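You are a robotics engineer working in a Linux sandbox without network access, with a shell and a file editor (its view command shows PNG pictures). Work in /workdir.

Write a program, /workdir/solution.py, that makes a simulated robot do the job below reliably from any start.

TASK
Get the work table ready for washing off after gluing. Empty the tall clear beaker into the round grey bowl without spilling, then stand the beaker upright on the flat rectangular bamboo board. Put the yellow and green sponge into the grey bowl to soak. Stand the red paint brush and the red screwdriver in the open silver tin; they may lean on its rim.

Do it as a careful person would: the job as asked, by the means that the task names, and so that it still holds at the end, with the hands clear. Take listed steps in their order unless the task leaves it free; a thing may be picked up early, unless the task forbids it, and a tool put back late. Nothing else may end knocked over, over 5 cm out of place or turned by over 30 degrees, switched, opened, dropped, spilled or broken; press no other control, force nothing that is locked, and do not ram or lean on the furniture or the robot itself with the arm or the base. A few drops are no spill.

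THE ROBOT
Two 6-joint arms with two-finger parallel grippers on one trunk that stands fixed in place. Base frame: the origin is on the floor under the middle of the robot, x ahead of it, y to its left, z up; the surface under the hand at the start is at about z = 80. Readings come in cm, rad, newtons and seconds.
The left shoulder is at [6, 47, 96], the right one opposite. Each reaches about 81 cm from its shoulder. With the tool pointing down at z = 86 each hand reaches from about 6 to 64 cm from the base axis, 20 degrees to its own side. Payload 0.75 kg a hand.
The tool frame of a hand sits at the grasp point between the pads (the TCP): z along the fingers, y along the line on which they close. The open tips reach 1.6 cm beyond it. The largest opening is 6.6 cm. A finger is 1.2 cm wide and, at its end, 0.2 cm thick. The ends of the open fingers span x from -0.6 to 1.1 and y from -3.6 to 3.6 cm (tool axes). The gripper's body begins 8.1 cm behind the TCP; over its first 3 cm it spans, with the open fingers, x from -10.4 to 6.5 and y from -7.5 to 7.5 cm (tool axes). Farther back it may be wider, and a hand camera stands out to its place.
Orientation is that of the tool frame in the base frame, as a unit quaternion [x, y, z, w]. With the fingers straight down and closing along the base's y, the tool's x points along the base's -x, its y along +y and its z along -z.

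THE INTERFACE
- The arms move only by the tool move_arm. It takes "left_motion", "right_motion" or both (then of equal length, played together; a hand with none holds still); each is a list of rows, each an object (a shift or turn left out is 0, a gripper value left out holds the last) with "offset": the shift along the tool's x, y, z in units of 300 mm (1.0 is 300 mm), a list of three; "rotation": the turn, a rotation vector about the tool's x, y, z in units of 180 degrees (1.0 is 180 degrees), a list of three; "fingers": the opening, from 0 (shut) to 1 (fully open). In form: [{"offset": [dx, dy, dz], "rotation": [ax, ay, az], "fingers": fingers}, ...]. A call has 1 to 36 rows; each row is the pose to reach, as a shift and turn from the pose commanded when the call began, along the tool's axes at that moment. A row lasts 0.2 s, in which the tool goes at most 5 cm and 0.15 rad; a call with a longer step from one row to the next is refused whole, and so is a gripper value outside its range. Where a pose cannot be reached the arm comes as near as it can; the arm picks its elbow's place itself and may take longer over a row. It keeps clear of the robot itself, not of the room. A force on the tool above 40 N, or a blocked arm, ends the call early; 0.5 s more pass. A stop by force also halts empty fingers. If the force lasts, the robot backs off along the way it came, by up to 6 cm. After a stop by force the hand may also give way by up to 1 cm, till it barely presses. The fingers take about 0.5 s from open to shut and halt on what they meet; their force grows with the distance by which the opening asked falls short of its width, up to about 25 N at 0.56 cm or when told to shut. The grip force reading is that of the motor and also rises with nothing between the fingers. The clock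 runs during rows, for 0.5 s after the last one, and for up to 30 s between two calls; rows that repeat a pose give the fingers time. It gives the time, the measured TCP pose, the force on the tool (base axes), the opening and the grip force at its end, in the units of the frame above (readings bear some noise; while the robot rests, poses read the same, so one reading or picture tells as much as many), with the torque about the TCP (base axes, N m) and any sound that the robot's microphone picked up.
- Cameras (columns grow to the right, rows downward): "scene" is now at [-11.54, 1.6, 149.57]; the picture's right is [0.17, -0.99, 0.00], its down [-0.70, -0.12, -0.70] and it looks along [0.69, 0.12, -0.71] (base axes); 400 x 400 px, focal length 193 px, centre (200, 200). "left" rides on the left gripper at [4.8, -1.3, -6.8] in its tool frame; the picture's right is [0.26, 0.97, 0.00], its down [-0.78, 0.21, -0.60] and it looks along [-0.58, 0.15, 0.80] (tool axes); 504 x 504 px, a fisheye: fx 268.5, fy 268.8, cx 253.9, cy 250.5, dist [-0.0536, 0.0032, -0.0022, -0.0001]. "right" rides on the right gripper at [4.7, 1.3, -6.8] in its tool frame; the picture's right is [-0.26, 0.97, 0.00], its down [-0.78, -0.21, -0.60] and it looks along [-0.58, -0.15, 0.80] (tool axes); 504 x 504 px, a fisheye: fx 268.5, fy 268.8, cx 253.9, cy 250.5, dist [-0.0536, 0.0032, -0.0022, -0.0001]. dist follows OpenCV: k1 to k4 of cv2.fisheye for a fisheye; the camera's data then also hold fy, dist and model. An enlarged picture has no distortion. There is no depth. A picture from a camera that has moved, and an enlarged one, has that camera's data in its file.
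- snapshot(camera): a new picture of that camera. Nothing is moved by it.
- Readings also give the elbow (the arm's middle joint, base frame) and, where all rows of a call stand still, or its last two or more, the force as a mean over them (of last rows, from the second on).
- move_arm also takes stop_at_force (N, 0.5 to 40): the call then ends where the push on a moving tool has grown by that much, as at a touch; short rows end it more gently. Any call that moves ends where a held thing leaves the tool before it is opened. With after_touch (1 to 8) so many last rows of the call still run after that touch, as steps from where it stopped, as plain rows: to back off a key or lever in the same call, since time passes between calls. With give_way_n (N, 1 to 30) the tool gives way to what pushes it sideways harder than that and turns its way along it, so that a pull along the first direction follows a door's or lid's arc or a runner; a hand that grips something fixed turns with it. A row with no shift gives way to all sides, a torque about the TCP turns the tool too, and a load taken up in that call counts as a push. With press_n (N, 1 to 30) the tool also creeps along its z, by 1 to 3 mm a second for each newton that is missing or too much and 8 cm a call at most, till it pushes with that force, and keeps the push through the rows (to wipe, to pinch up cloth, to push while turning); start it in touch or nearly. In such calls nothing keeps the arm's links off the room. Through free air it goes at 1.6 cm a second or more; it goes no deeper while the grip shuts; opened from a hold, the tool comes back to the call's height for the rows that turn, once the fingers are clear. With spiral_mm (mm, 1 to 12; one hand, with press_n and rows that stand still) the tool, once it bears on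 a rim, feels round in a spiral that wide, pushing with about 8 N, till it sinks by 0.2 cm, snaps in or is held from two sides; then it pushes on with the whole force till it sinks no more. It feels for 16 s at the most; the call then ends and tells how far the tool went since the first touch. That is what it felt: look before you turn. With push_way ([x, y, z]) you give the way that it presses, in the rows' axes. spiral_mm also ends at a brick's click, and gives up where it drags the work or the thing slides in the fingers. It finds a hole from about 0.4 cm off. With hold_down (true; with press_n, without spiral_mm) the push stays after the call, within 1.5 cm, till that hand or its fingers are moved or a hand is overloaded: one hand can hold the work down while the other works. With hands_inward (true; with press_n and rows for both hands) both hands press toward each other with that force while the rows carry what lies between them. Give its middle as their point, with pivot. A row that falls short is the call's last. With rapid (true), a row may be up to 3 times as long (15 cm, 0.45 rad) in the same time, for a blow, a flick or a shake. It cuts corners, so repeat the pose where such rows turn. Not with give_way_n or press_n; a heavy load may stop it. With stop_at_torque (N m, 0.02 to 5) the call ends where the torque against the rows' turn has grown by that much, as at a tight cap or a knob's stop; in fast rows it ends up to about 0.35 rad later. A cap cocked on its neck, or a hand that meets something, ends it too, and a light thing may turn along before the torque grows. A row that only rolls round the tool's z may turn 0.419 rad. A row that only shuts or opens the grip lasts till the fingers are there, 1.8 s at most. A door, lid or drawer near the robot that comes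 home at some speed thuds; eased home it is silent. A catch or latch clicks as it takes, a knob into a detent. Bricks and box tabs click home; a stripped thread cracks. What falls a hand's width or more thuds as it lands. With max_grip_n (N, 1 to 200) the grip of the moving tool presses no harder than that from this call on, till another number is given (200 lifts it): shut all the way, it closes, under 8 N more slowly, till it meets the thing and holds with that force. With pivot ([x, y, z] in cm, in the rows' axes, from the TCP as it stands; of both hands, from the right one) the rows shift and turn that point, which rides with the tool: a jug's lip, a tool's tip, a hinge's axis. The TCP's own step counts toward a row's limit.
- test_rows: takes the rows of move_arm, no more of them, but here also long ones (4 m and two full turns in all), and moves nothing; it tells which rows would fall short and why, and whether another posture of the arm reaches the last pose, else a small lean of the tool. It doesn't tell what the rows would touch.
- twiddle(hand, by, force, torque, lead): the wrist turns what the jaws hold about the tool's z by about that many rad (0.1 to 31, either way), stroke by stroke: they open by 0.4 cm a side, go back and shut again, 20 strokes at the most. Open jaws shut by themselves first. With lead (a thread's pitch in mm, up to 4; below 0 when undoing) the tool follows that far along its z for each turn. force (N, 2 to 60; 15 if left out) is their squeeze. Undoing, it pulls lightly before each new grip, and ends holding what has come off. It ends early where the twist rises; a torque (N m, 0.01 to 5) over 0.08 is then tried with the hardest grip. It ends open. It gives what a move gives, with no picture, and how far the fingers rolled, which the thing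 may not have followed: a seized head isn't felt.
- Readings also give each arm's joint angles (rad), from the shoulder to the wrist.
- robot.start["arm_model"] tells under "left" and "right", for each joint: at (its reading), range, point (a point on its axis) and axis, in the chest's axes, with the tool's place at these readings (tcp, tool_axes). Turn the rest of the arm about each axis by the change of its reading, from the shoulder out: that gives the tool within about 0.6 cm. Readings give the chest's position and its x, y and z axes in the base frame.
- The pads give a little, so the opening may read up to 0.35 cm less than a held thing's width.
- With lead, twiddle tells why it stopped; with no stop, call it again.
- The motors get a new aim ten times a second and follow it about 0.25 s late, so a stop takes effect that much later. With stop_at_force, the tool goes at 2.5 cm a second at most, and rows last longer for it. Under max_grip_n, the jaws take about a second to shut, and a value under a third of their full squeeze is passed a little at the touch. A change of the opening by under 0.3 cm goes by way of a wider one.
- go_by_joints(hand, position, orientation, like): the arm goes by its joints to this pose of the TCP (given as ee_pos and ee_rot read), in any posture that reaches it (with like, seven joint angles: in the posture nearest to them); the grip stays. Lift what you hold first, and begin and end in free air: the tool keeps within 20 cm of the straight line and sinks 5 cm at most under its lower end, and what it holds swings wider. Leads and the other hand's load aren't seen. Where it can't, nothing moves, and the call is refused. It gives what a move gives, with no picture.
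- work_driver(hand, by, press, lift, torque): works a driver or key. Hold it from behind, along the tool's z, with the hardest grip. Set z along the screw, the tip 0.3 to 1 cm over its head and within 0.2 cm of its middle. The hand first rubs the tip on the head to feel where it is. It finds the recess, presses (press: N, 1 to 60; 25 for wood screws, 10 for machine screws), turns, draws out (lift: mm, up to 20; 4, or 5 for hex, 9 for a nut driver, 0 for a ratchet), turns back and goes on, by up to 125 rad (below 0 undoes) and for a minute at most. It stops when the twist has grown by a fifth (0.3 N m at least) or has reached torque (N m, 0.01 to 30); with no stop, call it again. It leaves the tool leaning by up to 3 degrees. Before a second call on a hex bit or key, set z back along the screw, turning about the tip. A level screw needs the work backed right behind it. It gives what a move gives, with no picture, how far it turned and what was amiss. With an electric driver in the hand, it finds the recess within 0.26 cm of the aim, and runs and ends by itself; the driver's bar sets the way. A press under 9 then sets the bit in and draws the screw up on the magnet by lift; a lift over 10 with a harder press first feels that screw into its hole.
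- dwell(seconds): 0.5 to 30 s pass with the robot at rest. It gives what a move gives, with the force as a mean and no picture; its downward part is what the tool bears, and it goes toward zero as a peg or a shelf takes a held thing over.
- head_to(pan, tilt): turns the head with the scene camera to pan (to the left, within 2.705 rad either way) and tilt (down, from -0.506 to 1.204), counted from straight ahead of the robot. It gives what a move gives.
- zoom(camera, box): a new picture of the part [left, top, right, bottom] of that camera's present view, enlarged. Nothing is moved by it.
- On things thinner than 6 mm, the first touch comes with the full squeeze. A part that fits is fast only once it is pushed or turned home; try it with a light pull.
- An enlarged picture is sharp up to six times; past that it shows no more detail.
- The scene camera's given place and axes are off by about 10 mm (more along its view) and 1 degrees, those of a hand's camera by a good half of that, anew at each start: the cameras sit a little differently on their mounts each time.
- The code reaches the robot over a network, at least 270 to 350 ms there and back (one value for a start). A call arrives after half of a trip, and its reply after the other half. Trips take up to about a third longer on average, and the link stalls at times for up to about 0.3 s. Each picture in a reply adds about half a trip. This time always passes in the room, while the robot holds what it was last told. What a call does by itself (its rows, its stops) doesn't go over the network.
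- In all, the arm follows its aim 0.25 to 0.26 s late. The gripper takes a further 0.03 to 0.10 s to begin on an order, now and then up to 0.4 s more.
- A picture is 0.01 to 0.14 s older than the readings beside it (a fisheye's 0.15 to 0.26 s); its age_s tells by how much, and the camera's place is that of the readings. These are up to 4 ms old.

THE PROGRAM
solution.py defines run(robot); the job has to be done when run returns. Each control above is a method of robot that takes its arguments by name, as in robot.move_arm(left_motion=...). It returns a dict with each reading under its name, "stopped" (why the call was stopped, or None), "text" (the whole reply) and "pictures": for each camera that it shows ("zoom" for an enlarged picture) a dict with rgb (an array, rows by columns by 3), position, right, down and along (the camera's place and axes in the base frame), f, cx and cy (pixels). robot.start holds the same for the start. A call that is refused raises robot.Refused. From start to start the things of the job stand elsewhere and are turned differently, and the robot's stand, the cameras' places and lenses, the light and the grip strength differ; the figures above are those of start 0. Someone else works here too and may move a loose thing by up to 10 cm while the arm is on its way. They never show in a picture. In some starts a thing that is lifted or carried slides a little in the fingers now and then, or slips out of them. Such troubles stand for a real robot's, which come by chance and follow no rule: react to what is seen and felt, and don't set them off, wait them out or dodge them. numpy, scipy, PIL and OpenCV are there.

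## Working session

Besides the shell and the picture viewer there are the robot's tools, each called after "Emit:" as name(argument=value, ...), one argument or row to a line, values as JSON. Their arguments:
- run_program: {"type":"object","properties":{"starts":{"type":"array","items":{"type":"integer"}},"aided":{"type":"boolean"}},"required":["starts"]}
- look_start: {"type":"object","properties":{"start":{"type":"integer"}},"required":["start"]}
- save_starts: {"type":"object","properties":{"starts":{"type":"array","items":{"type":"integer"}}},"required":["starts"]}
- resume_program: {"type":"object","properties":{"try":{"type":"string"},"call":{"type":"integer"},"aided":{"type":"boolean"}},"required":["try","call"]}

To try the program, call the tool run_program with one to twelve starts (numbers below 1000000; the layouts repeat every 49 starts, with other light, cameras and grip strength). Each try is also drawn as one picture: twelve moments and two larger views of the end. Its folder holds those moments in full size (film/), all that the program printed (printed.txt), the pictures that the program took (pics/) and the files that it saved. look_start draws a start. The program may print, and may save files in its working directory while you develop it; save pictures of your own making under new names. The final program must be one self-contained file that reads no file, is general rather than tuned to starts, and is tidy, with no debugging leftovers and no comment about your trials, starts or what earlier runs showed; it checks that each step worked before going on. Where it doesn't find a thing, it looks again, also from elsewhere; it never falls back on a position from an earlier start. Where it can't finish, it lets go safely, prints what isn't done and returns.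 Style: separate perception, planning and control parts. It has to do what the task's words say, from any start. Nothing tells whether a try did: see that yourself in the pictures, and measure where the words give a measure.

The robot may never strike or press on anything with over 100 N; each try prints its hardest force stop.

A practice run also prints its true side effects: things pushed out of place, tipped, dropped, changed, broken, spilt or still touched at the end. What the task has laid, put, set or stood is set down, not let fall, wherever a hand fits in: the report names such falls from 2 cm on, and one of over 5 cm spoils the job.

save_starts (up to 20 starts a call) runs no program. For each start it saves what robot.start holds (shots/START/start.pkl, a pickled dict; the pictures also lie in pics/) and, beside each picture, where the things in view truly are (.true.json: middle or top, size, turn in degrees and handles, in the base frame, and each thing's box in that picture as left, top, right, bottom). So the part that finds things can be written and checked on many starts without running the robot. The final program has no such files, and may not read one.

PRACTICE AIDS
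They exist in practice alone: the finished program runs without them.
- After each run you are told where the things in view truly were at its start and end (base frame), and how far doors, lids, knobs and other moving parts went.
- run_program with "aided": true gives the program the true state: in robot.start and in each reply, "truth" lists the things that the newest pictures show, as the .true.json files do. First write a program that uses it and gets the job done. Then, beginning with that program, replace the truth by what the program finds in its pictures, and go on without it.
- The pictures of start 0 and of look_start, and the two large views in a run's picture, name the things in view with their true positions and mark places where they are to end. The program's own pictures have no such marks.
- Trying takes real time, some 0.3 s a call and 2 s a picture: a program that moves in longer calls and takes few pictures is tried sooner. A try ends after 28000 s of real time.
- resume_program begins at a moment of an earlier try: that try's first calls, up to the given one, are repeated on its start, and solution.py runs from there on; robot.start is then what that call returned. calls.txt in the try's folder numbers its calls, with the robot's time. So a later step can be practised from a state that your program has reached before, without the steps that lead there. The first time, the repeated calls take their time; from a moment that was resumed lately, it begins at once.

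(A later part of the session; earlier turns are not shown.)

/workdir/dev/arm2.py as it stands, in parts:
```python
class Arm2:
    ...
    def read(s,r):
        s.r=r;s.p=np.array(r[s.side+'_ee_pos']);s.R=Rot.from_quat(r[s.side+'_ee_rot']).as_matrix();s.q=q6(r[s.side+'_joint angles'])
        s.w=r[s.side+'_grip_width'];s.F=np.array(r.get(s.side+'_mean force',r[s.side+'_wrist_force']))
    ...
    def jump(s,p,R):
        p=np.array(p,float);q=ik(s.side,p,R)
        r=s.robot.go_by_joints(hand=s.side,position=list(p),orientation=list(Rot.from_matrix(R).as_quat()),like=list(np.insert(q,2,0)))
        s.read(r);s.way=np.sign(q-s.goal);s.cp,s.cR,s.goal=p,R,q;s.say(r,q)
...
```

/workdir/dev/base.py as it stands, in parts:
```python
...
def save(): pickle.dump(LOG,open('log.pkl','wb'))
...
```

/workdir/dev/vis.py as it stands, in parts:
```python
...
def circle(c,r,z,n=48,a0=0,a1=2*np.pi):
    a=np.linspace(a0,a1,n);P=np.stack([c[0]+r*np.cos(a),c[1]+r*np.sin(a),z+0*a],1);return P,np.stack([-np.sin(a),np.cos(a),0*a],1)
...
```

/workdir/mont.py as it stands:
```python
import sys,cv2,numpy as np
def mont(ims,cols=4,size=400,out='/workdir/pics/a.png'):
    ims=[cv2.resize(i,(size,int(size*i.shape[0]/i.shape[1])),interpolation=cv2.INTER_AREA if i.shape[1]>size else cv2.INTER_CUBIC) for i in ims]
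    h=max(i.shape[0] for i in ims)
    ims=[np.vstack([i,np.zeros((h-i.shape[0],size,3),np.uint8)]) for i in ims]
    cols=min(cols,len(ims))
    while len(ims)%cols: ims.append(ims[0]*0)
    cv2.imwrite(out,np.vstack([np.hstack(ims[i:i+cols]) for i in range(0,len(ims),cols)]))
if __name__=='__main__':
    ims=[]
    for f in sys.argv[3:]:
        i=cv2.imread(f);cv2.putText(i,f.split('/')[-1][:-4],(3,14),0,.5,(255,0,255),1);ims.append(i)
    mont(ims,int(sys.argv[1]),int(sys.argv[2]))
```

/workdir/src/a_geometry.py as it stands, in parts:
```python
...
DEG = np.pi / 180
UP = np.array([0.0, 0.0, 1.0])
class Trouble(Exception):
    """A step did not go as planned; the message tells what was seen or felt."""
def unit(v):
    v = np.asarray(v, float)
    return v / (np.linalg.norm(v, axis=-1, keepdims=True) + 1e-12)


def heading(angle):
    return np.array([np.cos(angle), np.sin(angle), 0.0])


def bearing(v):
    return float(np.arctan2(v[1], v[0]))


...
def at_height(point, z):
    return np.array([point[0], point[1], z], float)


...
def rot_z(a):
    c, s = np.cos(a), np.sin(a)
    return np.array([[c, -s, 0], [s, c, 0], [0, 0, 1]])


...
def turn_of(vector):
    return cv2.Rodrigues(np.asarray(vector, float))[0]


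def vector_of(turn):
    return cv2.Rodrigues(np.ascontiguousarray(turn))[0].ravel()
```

View /workdir/pics/a.png

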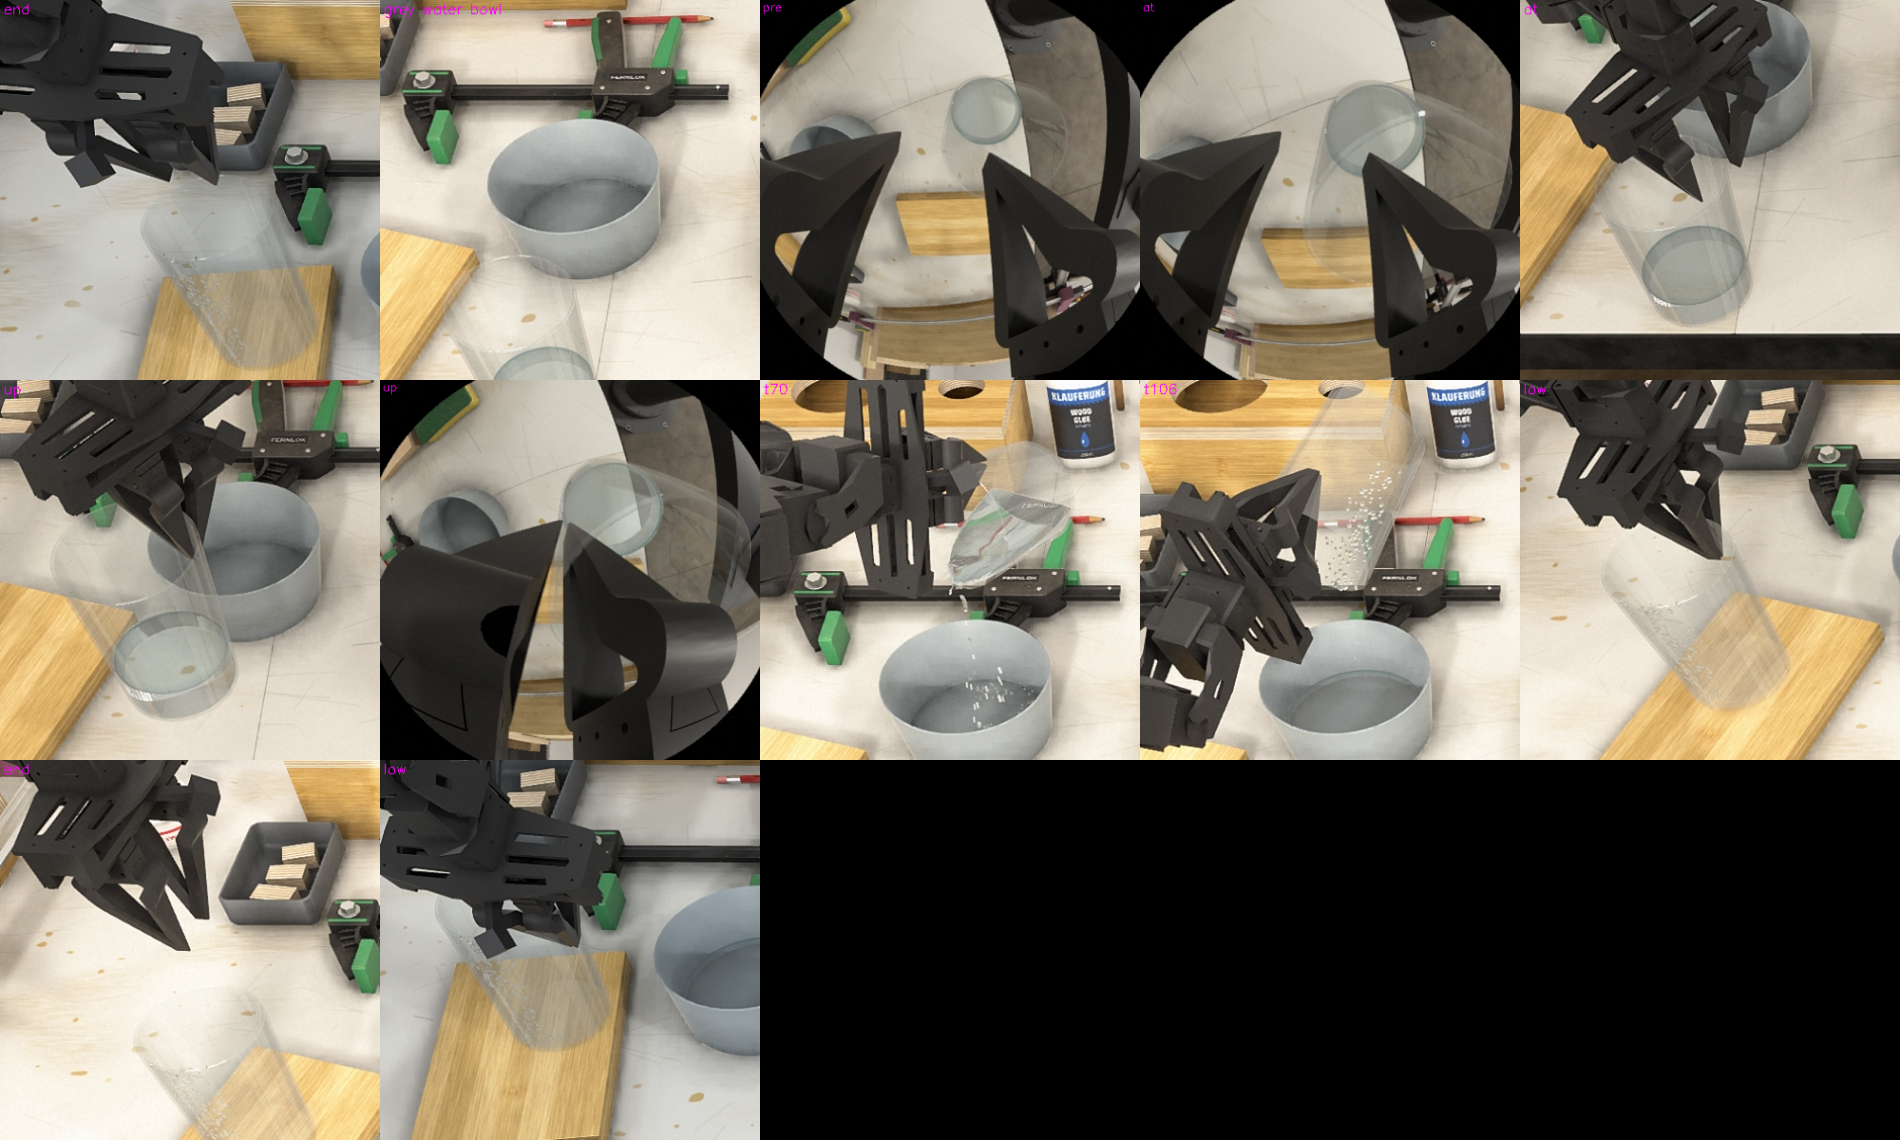

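```bash
cd /workdir && cat > src/c_camera.py <<'EOF'


# ======================================================================================
# Perception: cameras
# ======================================================================================

class Camera:
    """A picture with its camera; `fix` is a correction (shift, turn) in the camera's own axes."""

    def __init__(self, picture, fix=None):
        self.picture = picture
        self.rgb = picture["rgb"]
        self.eye = np.array(picture["position"], float)
        axes = np.column_stack([picture["right"], picture["down"], picture["along"]])
        self.axes = turn_of(vector_of(axes))
        if fix is not None:
            self.eye = self.eye + self.axes @ fix[:3]
            self.axes = self.axes @ turn_of(fix[3:])
        self.focal = np.array([picture["f"], picture.get("fy", picture["f"])])
        self.centre = np.array([picture["cx"], picture["cy"]]) - 0.5
        self.fisheye = picture.get("dist")

    def project(self, points):
        local = (np.asarray(points, float) - self.eye) @ self.axes
        if self.fisheye is None:
            return local[..., :2] / np.maximum(local[..., 2:], 1e-3) * self.focal + self.centre
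        radius = np.linalg.norm(local[..., :2], axis=-1, keepdims=True) + 1e-9
        angle = np.arctan2(radius, local[..., 2:])
        bent = angle * np.polyval([*self.fisheye[::-1], 1.0], angle ** 2)
        return local[..., :2] / radius * bent * self.focal + self.centre

    def shows(self, pixels, margin=0.0):
        last = np.array(self.rgb.shape[1::-1]) - 1
        return ((pixels >= margin) & (pixels <= last - margin)).all(-1)

    def across(self, points, tangents):
        """Pixels of an outline, and its directions along and across in the picture."""
        pixels = self.project(points)
        along = unit(self.project(points + 0.01 * tangents) - pixels)
        return pixels, along, along[:, ::-1] * [1, -1]


def sample(image, pixels):
    pixels = np.asarray(pixels, np.float32)
    if pixels.ndim == 2:
        return sample(image, pixels[None])[0]
    return cv2.remap(image, pixels[..., 0], pixels[..., 1], cv2.INTER_LINEAR)


def blurred(image, sigma):
    return cv2.GaussianBlur(np.asarray(image, np.float32), (0, 0), sigma)


def ramp(value, low, high):
    return np.clip((value - low) / (high - low), 0, 1)


def line_outline(*ends, count=12):
    """Points and tangents along straight edges, each given by its two ends."""
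    steps = np.linspace(0.08, 0.92, count)[:, None]
    ends = np.array(ends, float)
    return (np.vstack([a + (b - a) * steps for a, b in ends]),
            np.repeat(unit(ends[:, 1] - ends[:, 0]), count, axis=0))


def circle_outline(middle, radius, count=60):
    spokes = np.array([heading(a) for a in np.arange(count) * 2 * np.pi / count])
    return middle + radius * spokes, np.cross(UP, spokes)


def find_edges(camera, image, outline, reach):
    """Look across an outline for the strongest edge within `reach` pixels.

    In a one-channel image only rising edges count. Gives pixels, normals and strengths.
    """
    pixels, along, normal = camera.across(*outline)
    steps = np.arange(-reach - 1, reach + 1.01, 0.5)
    lines = pixels[:, None] + steps[None, :, None] * normal[:, None]
    profile = sum(sample(image, lines + k * along[:, None]) for k in (-3, -1, 1, 3)) / 4
    slope = profile[:, 2:] - profile[:, :-2]
    if slope.ndim == 3:
        slope = np.linalg.norm(slope, axis=2)
    steps = steps[1:-1]
    best = np.argmax((slope * np.exp(-0.5 * (steps / reach) ** 2))[:, 1:-1], axis=1) + 1
    before, peak, after = (slope[np.arange(len(best)), best + k] for k in (-1, 0, 1))
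    bend = np.minimum(before - 2 * peak + after, -1e-9)
    shift = steps[best] + 0.5 * np.clip(0.5 * (before - after) / bend, -1, 1)
    return pixels + shift[:, None] * normal, normal, peak * camera.shows(pixels, reach + 4)


def mount_outline(side):
    """Edges of the robot's own deck and shoulder plate, dark to bright across each."""
    plate, deck, cable_box = 84.43, 83.3, 88.96
    corners = [(16.24, 42.79, plate), (10.21, 36.76, plate), (1.79, 36.76, plate),
               (-2.95, 41.5, plate), (-11, 41.5, plate)]
    points, tangents = line_outline(*zip(corners[1:], corners),
                                    ((17.855, 44, deck), (17.855, 28, deck)),
                                    ((-11, 42.88, cable_box), (-2, 42.88, cable_box)))
    return (points, tangents) if side == "left" else (points * [1, -1, 1], tangents * [-1, 1, -1])


def calibrate_head(pictures):
    """The head camera's mounting error, from a picture of each of the robot's shoulder plates."""
    spread = np.array([1, 1, 2, 0.02, 0.02, 0.02])
    views = [(picture, mount_outline(side)) for side, picture in pictures.items()]

    def best_shift(picture, outline):
        down, right = np.gradient(blurred(np.log(picture["rgb"].mean(2) + 10), 2))
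        pixels, _, normal = Camera(picture).across(*outline)
        tries = pixels + np.array(list(product(range(-80, 81, 2), repeat=2)))[:, None]
        rise = sample(right, tries) * normal[:, 0] + sample(down, tries) * normal[:, 1]
        return tries[np.clip(rise, -0.005, 0.025).mean(1).argmax()]

    def rough_misfit(fix):
        return np.concatenate([(Camera(picture, fix).project(outline[0]) - pixels).mean(0) / 2
                               for (picture, outline), pixels in zip(views, shifted)] + [fix / spread])

    def misfit(fix):
        gaps = [((Camera(picture, fix).project(outline[0]) - pixels) * normal).sum(1)[strength > 1]
                for (picture, outline), (pixels, normal, strength) in zip(views, edges)]
        return np.concatenate(gaps + [0.2 * fix / spread])

    shifted = [best_shift(*view) for view in views]
    fix = least_squares(rough_misfit, np.zeros(6), x_scale=spread).x
    for reach in (8, 4, 2):
        edges = [find_edges(Camera(picture, fix), blurred(picture["rgb"].mean(2), 0.8), outline, reach)
                 for picture, outline in views]
        fix = least_squares(misfit, fix, x_scale=spread, loss="cauchy", f_scale=reach / 4).x
    if np.sum(np.abs(misfit(fix)) < 0.6) < 80:
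        raise Trouble("the head camera does not show the robot's shoulder plates clearly")
    return fix
EOF
cat > dev/t2.py <<'EOF'
import sys;sys.path[:0]=['/workdir','/workdir/dev']
import pickle,glob,cv2,numpy as np
from mont import mont
exec(open('src/a_geometry.py').read()+open('src/c_camera.py').read())
ims=[]
for f in sorted(glob.glob('runs/010*/log.pkl')):
    log=pickle.load(open(f,'rb'));B=[e['pic'] for e in log if e['tag']=='base']
    fix=calibrate_head(dict(left=B[0],right=B[1]));np.save(f[:-7]+'fix.npy',fix)
    X,Y=np.meshgrid(np.arange(88,22,-.15),np.arange(70,-65,-.15),indexing='ij');P=np.stack([X,Y,X*0+80],-1)
    out=np.zeros(P.shape,np.float32);W=[]
    for e in log:
        if e['tag']=='mosaic':
            c=Camera(e['pic'],fix);uv=c.project(P);ok=c.shows(uv);px=c.rgb.reshape(-1,3).astype(float);m=px.min(1)
            lo,hi=np.percentile(m,[75,92]);w=np.median(px[(m>=lo)&(m<=hi)],0);W.append(w)
            out[ok]=(sample(c.rgb,uv)/w)[ok]
    print(f,np.array(W).ravel())
    ims.append(np.clip(out[...,::-1]*225,0,255).astype(np.uint8))
mont(ims,3,660)
EOF
python3 dev/t2.py
```

```text
runs/010_start101/log.pkl [201. 201. 194. 201. 202. 194. 210. 211. 202. 213. 215. 207.]
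runs/010_start107/log.pkl [248. 251. 239. 225. 226. 211. 226. 228. 213. 254. 255. 248.]
runs/010_start110/log.pkl [219. 215. 201. 214. 210. 198. 218. 214. 202. 223. 221. 209.]
runs/010_start116/log.pkl [217. 210. 202. 201. 194. 185. 198. 191. 182. 227. 221. 215.]
runs/010_start119/log.pkl [192. 187. 178. 196. 192. 182. 207. 202. 193. 190. 186. 179.]
runs/010_start121/log.pkl [213. 210. 196. 216. 214. 199. 213. 209. 195. 207. 205. 193.]
runs/010_start131/log.pkl [238. 232. 217. 238. 232. 218. 213. 205. 189. 232. 226. 213.]
runs/010_start135/log.pkl [221. 216. 205. 229. 224. 214. 231. 225. 217. 216. 212. 203.]
runs/010_start137/log.pkl [191. 209. 210. 190. 208. 210. 195. 214. 216. 196. 215. 219.]
runs/010_start143/log.pkl [236. 222. 203. 236. 222. 203. 245. 231. 214. 232. 219. 202.]
runs/010_start144/log.pkl [215. 207. 200. 208. 200. 195. 217. 209. 201. 217. 210. 206.]
runs/010_start146/log.pkl [198. 196. 192. 190. 188. 184. 191. 189. 186. 197. 196. 193.]
```

View /workdir/pics/a.png

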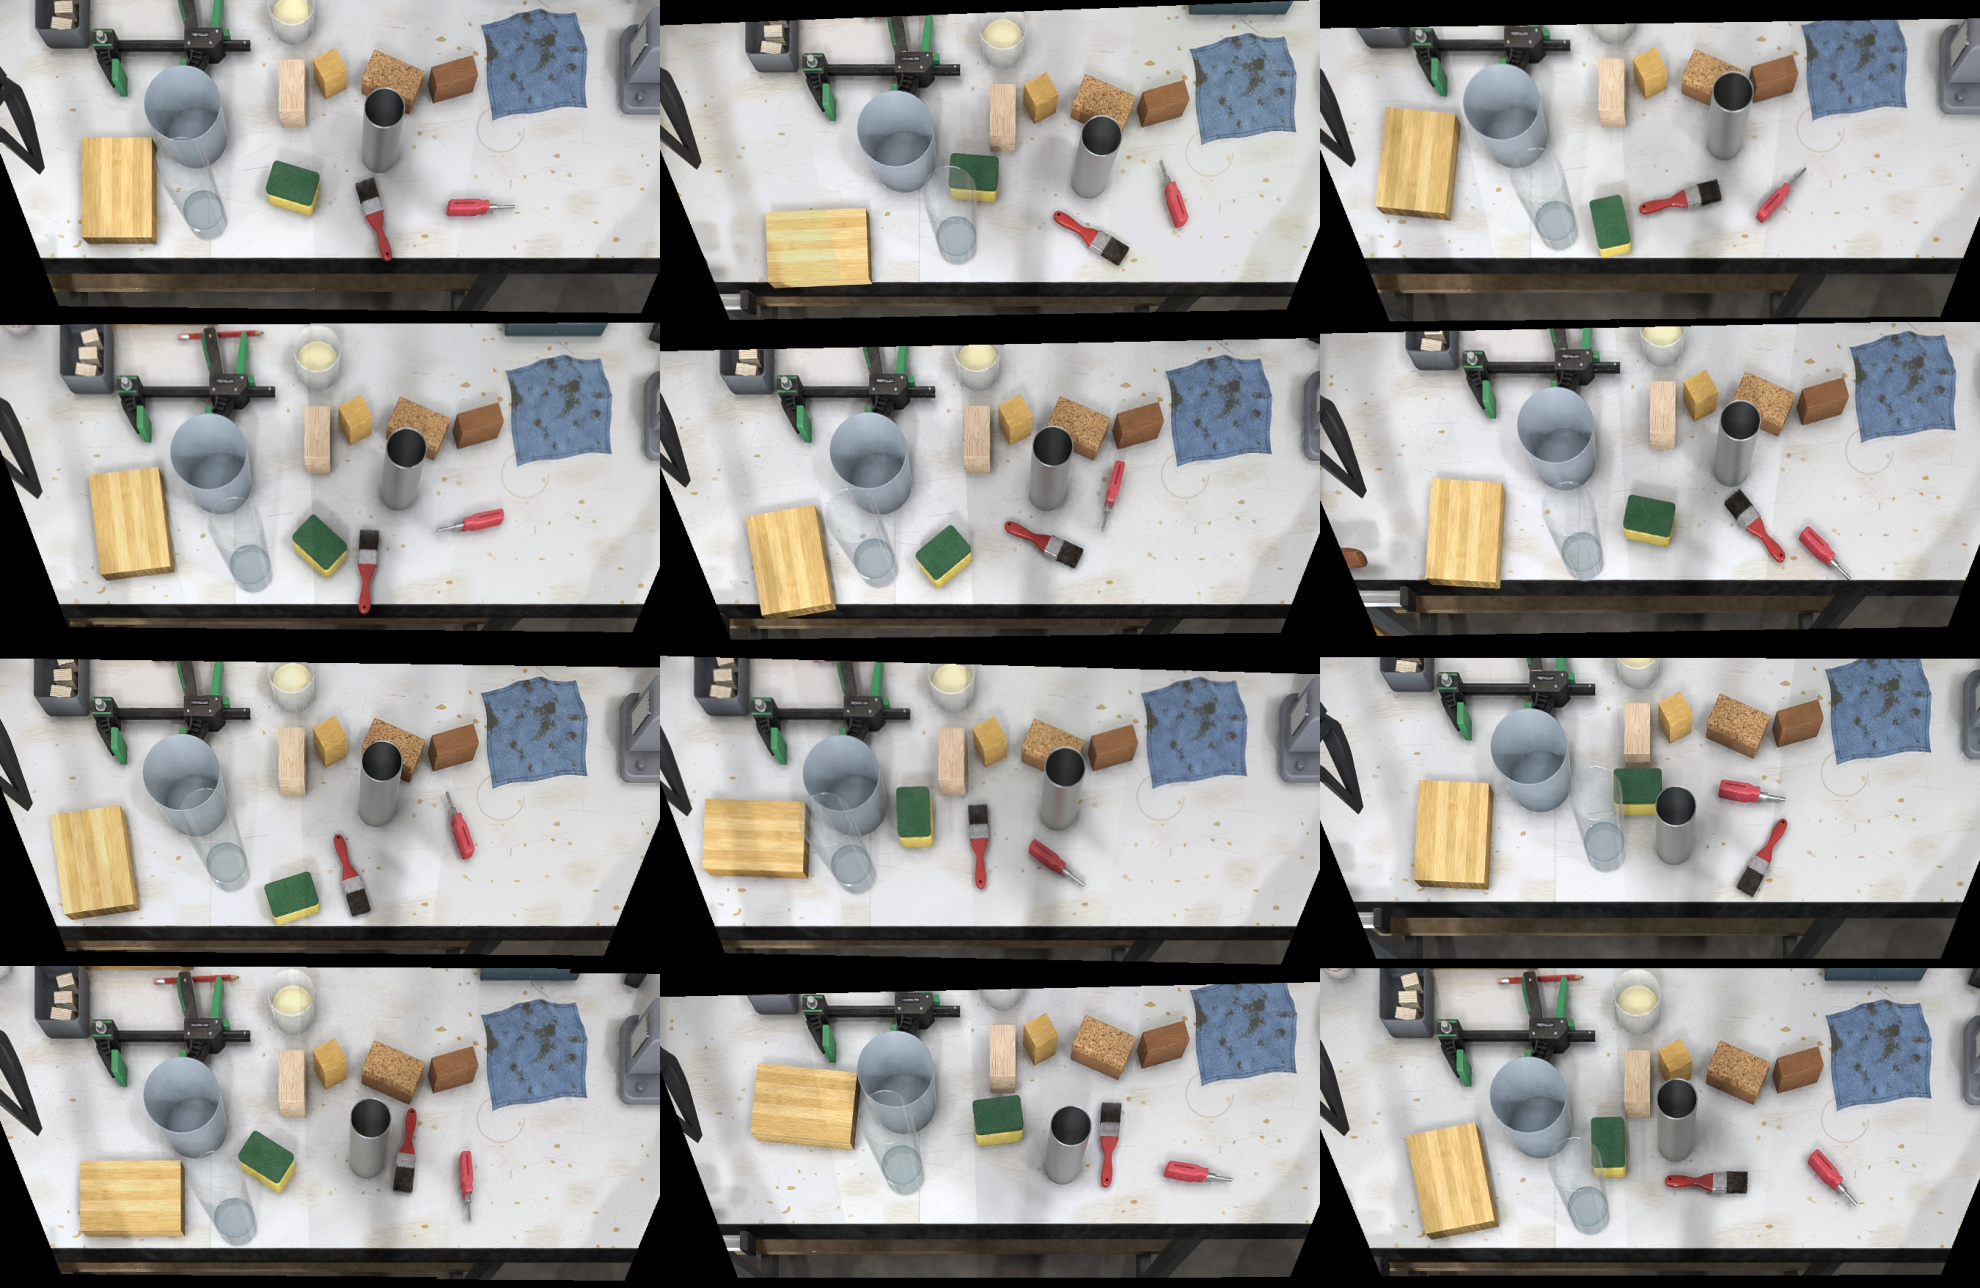

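```bash
cd /workdir && cat > dev/t3.py <<'EOF'
import sys;sys.path[:0]=['/workdir','/workdir/dev']
import pickle,glob,cv2,numpy as np
from mont import mont
exec(open('src/a_geometry.py').read()+open('src/c_camera.py').read())
def yaw(t):
    if 'corners' in t:
        C=np.array(t['corners'])[:,:2];return bearing(max([C[1]-C[0],C[2]-C[1]],key=np.linalg.norm))
    return t['yaw']*DEG
A={};S={}
spots={'paint brush':dict(h=(-5,0),fer=(3.2,0),bri=(6.5,0)),'red screwdriver':dict(h=(-3,0),sh=(4,0)),'sponge':dict(top=(0,0)),'bamboo panel':dict(top=(0,0)),'tall plastic beaker':dict(w=(0,0),far=(2.5,0),wall=(6,0),near=(-5,0),out=(0,5.5)),'grey water bowl':dict(c=(0,0),far=(5.5,0),near=(-5,0),out=(-9,0)),'brush tin':dict(c=(0,0),far=(2.8,0),side=(-7,0),s2=(-7,2.5))}
for f in sorted(glob.glob('runs/010*/log.pkl')):
    log=pickle.load(open(f,'rb'));fix=np.load(f[:-7]+'fix.npy');T=log[0]['T']
    for e in log:
        z={'paint brush':80.8,'red screwdriver':81.1,'tall plastic beaker':82.9,'sponge':83.2,'grey water bowl':86,'brush tin':88.5,'bamboo panel':81.9}.get(e['tag'])
        if z:
            t=T[e['tag']];c=Camera(e['pic'],fix);a=yaw(t) if z<82 or z==83.2 else bearing(t['centre']-c.eye)
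            U,V=np.meshgrid(np.arange(-10,10,.04),np.arange(8,-8,-.04));P=at_height(t['centre'],z)+np.stack([U,V,U*0],-1)@rot_z(a).T
            px=c.rgb.reshape(-1,3).astype(float);m=px.min(1);lo,hi=np.percentile(m,[75,92]);w=np.median(px[(m>=lo)&(m<=hi)],0)
            im=sample(c.rgb,c.project(P))/w;A.setdefault(e['tag'],[]).append(im)
            for k,(u,v) in spots[e['tag']].items(): S.setdefault((e['tag'],k),[]).append(im[np.hypot(U-u,V-v)<(.3 if k=='sh' else .6)].mean(0))
            if z==83.2:
                d=rot_z(a).T@(c.eye-t['centre']);p=[4.5*np.sign(d[0]),0,0] if abs(d[0])>abs(d[1]) else [0,3*np.sign(d[1]),0]
                S.setdefault(('sponge','side'),[]).append(sample(c.rgb,c.project([at_height(t['centre'],81.2)+rot_z(a)@p]))[0]/w)
for k,v in S.items():
    v=np.array(v);r,g,b=v.T;F=np.stack([v.mean(1),(r-g)/(r+g),(g-b)/(g+b),(b-r)/(b+r)],1);print(k,'v,rg,gb,br',F.min(0).round(2),F.max(0).round(2))
ims=[]
for k,v in A.items():
    if k=='bamboo panel':continue
    im=np.clip(np.mean(v,0)[...,::-1]*230,0,255).astype(np.uint8)
    for i in range(0,500,25):
        for j in range(0,400,25): cv2.circle(im,(i,j),2 if i==250 or j==200 else 1,(255,0,0),-1)
    ims.append(im)
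mont(ims,3,600)
print(T['red screwdriver'],T['paint brush'])
EOF
python3 dev/t3.py
```

```text
('tall plastic beaker', 'w') v,rg,gb,br [ 0.73 -0.04 -0.01  0.04] [ 0.82 -0.03 -0.01  0.05]
('tall plastic beaker', 'far') v,rg,gb,br [ 0.68 -0.04 -0.02  0.04] [ 0.76 -0.03 -0.01  0.05]
('tall plastic beaker', 'wall') v,rg,gb,br [ 0.7  -0.01 -0.01  0.01] [ 0.99 -0.01  0.    0.02]
('tall plastic beaker', 'near') v,rg,gb,br [ 0.74 -0.03 -0.02  0.03] [ 0.83 -0.02 -0.01  0.04]
('tall plastic beaker', 'out') v,rg,gb,br [ 0.95 -0.01 -0.01 -0.03] [1.03 0.01 0.02 0.01]
('grey water bowl', 'c') v,rg,gb,br [ 0.52 -0.05 -0.04  0.06] [ 0.62 -0.03 -0.03  0.09]
('grey water bowl', 'far') v,rg,gb,br [ 0.8  -0.04 -0.04  0.05] [ 0.86 -0.03 -0.02  0.08]
('grey water bowl', 'near') v,rg,gb,br [ 0.57 -0.05 -0.04  0.05] [ 0.65 -0.03 -0.02  0.09]
('grey water bowl', 'out') v,rg,gb,br [ 0.66 -0.04 -0.03  0.04] [ 0.77 -0.03 -0.02  0.07]
('bamboo panel', 'top') v,rg,gb,br [ 0.73  0.07  0.19 -0.31] [ 0.83  0.09  0.22 -0.26]
('sponge', 'top') v,rg,gb,br [ 0.31 -0.25  0.15  0.06] [ 0.38 -0.22  0.18  0.09]
('sponge', 'side') v,rg,gb,br [ 0.63  0.03  0.17 -0.39] [ 0.83  0.06  0.34 -0.2 ]
('paint brush', 'h') v,rg,gb,br [ 0.34  0.4   0.   -0.5 ] [ 0.49  0.49  0.04 -0.41]
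('paint brush', 'fer') v,rg,gb,br [ 0.55 -0.   -0.02 -0.02] [0.78 0.02 0.   0.02]
('paint brush', 'bri') v,rg,gb,br [ 0.14  0.03  0.02 -0.13] [ 0.25  0.07  0.06 -0.05]
('brush tin', 'c') v,rg,gb,br [ 0.23 -0.03 -0.01  0.01] [ 0.32 -0.01  0.01  0.04]
('brush tin', 'far') v,rg,gb,br [ 0.23 -0.03 -0.02  0.01] [ 0.33 -0.01  0.01  0.05]
('brush tin', 'side') v,rg,gb,br [ 0.5  -0.01  0.   -0.04] [0.65 0.03 0.02 0.01]
('brush tin', 's2') v,rg,gb,br [ 0.55 -0.01  0.01 -0.02] [ 0.66  0.    0.02 -0.  ]
('red screwdriver', 'h') v,rg,gb,br [ 0.42  0.36 -0.07 -0.4 ] [ 0.64  0.45 -0.04 -0.32]
('red screwdriver', 'sh') v,rg,gb,br [ 0.53 -0.   -0.   -0.04] [0.87 0.02 0.03 0.  ]
{'name': 'red screwdriver', 'centre': [43.3, -34.5, 81.1], 'size': [13.5, 2.3, 2.2], 'yaw': -138.0, 'tilt': 0, 'foot_top_z': [80.0, 82.2]} {'name': 'paint brush', 'centre': [43.3, -9.0, 80.6], 'size': [16.5, 3.8, 1.2], 'yaw': -91.0, 'tilt': 0, 'foot_top_z': [80.0, 81.3], 'handles': [[43.4, -4.2, 80.6]]}
```

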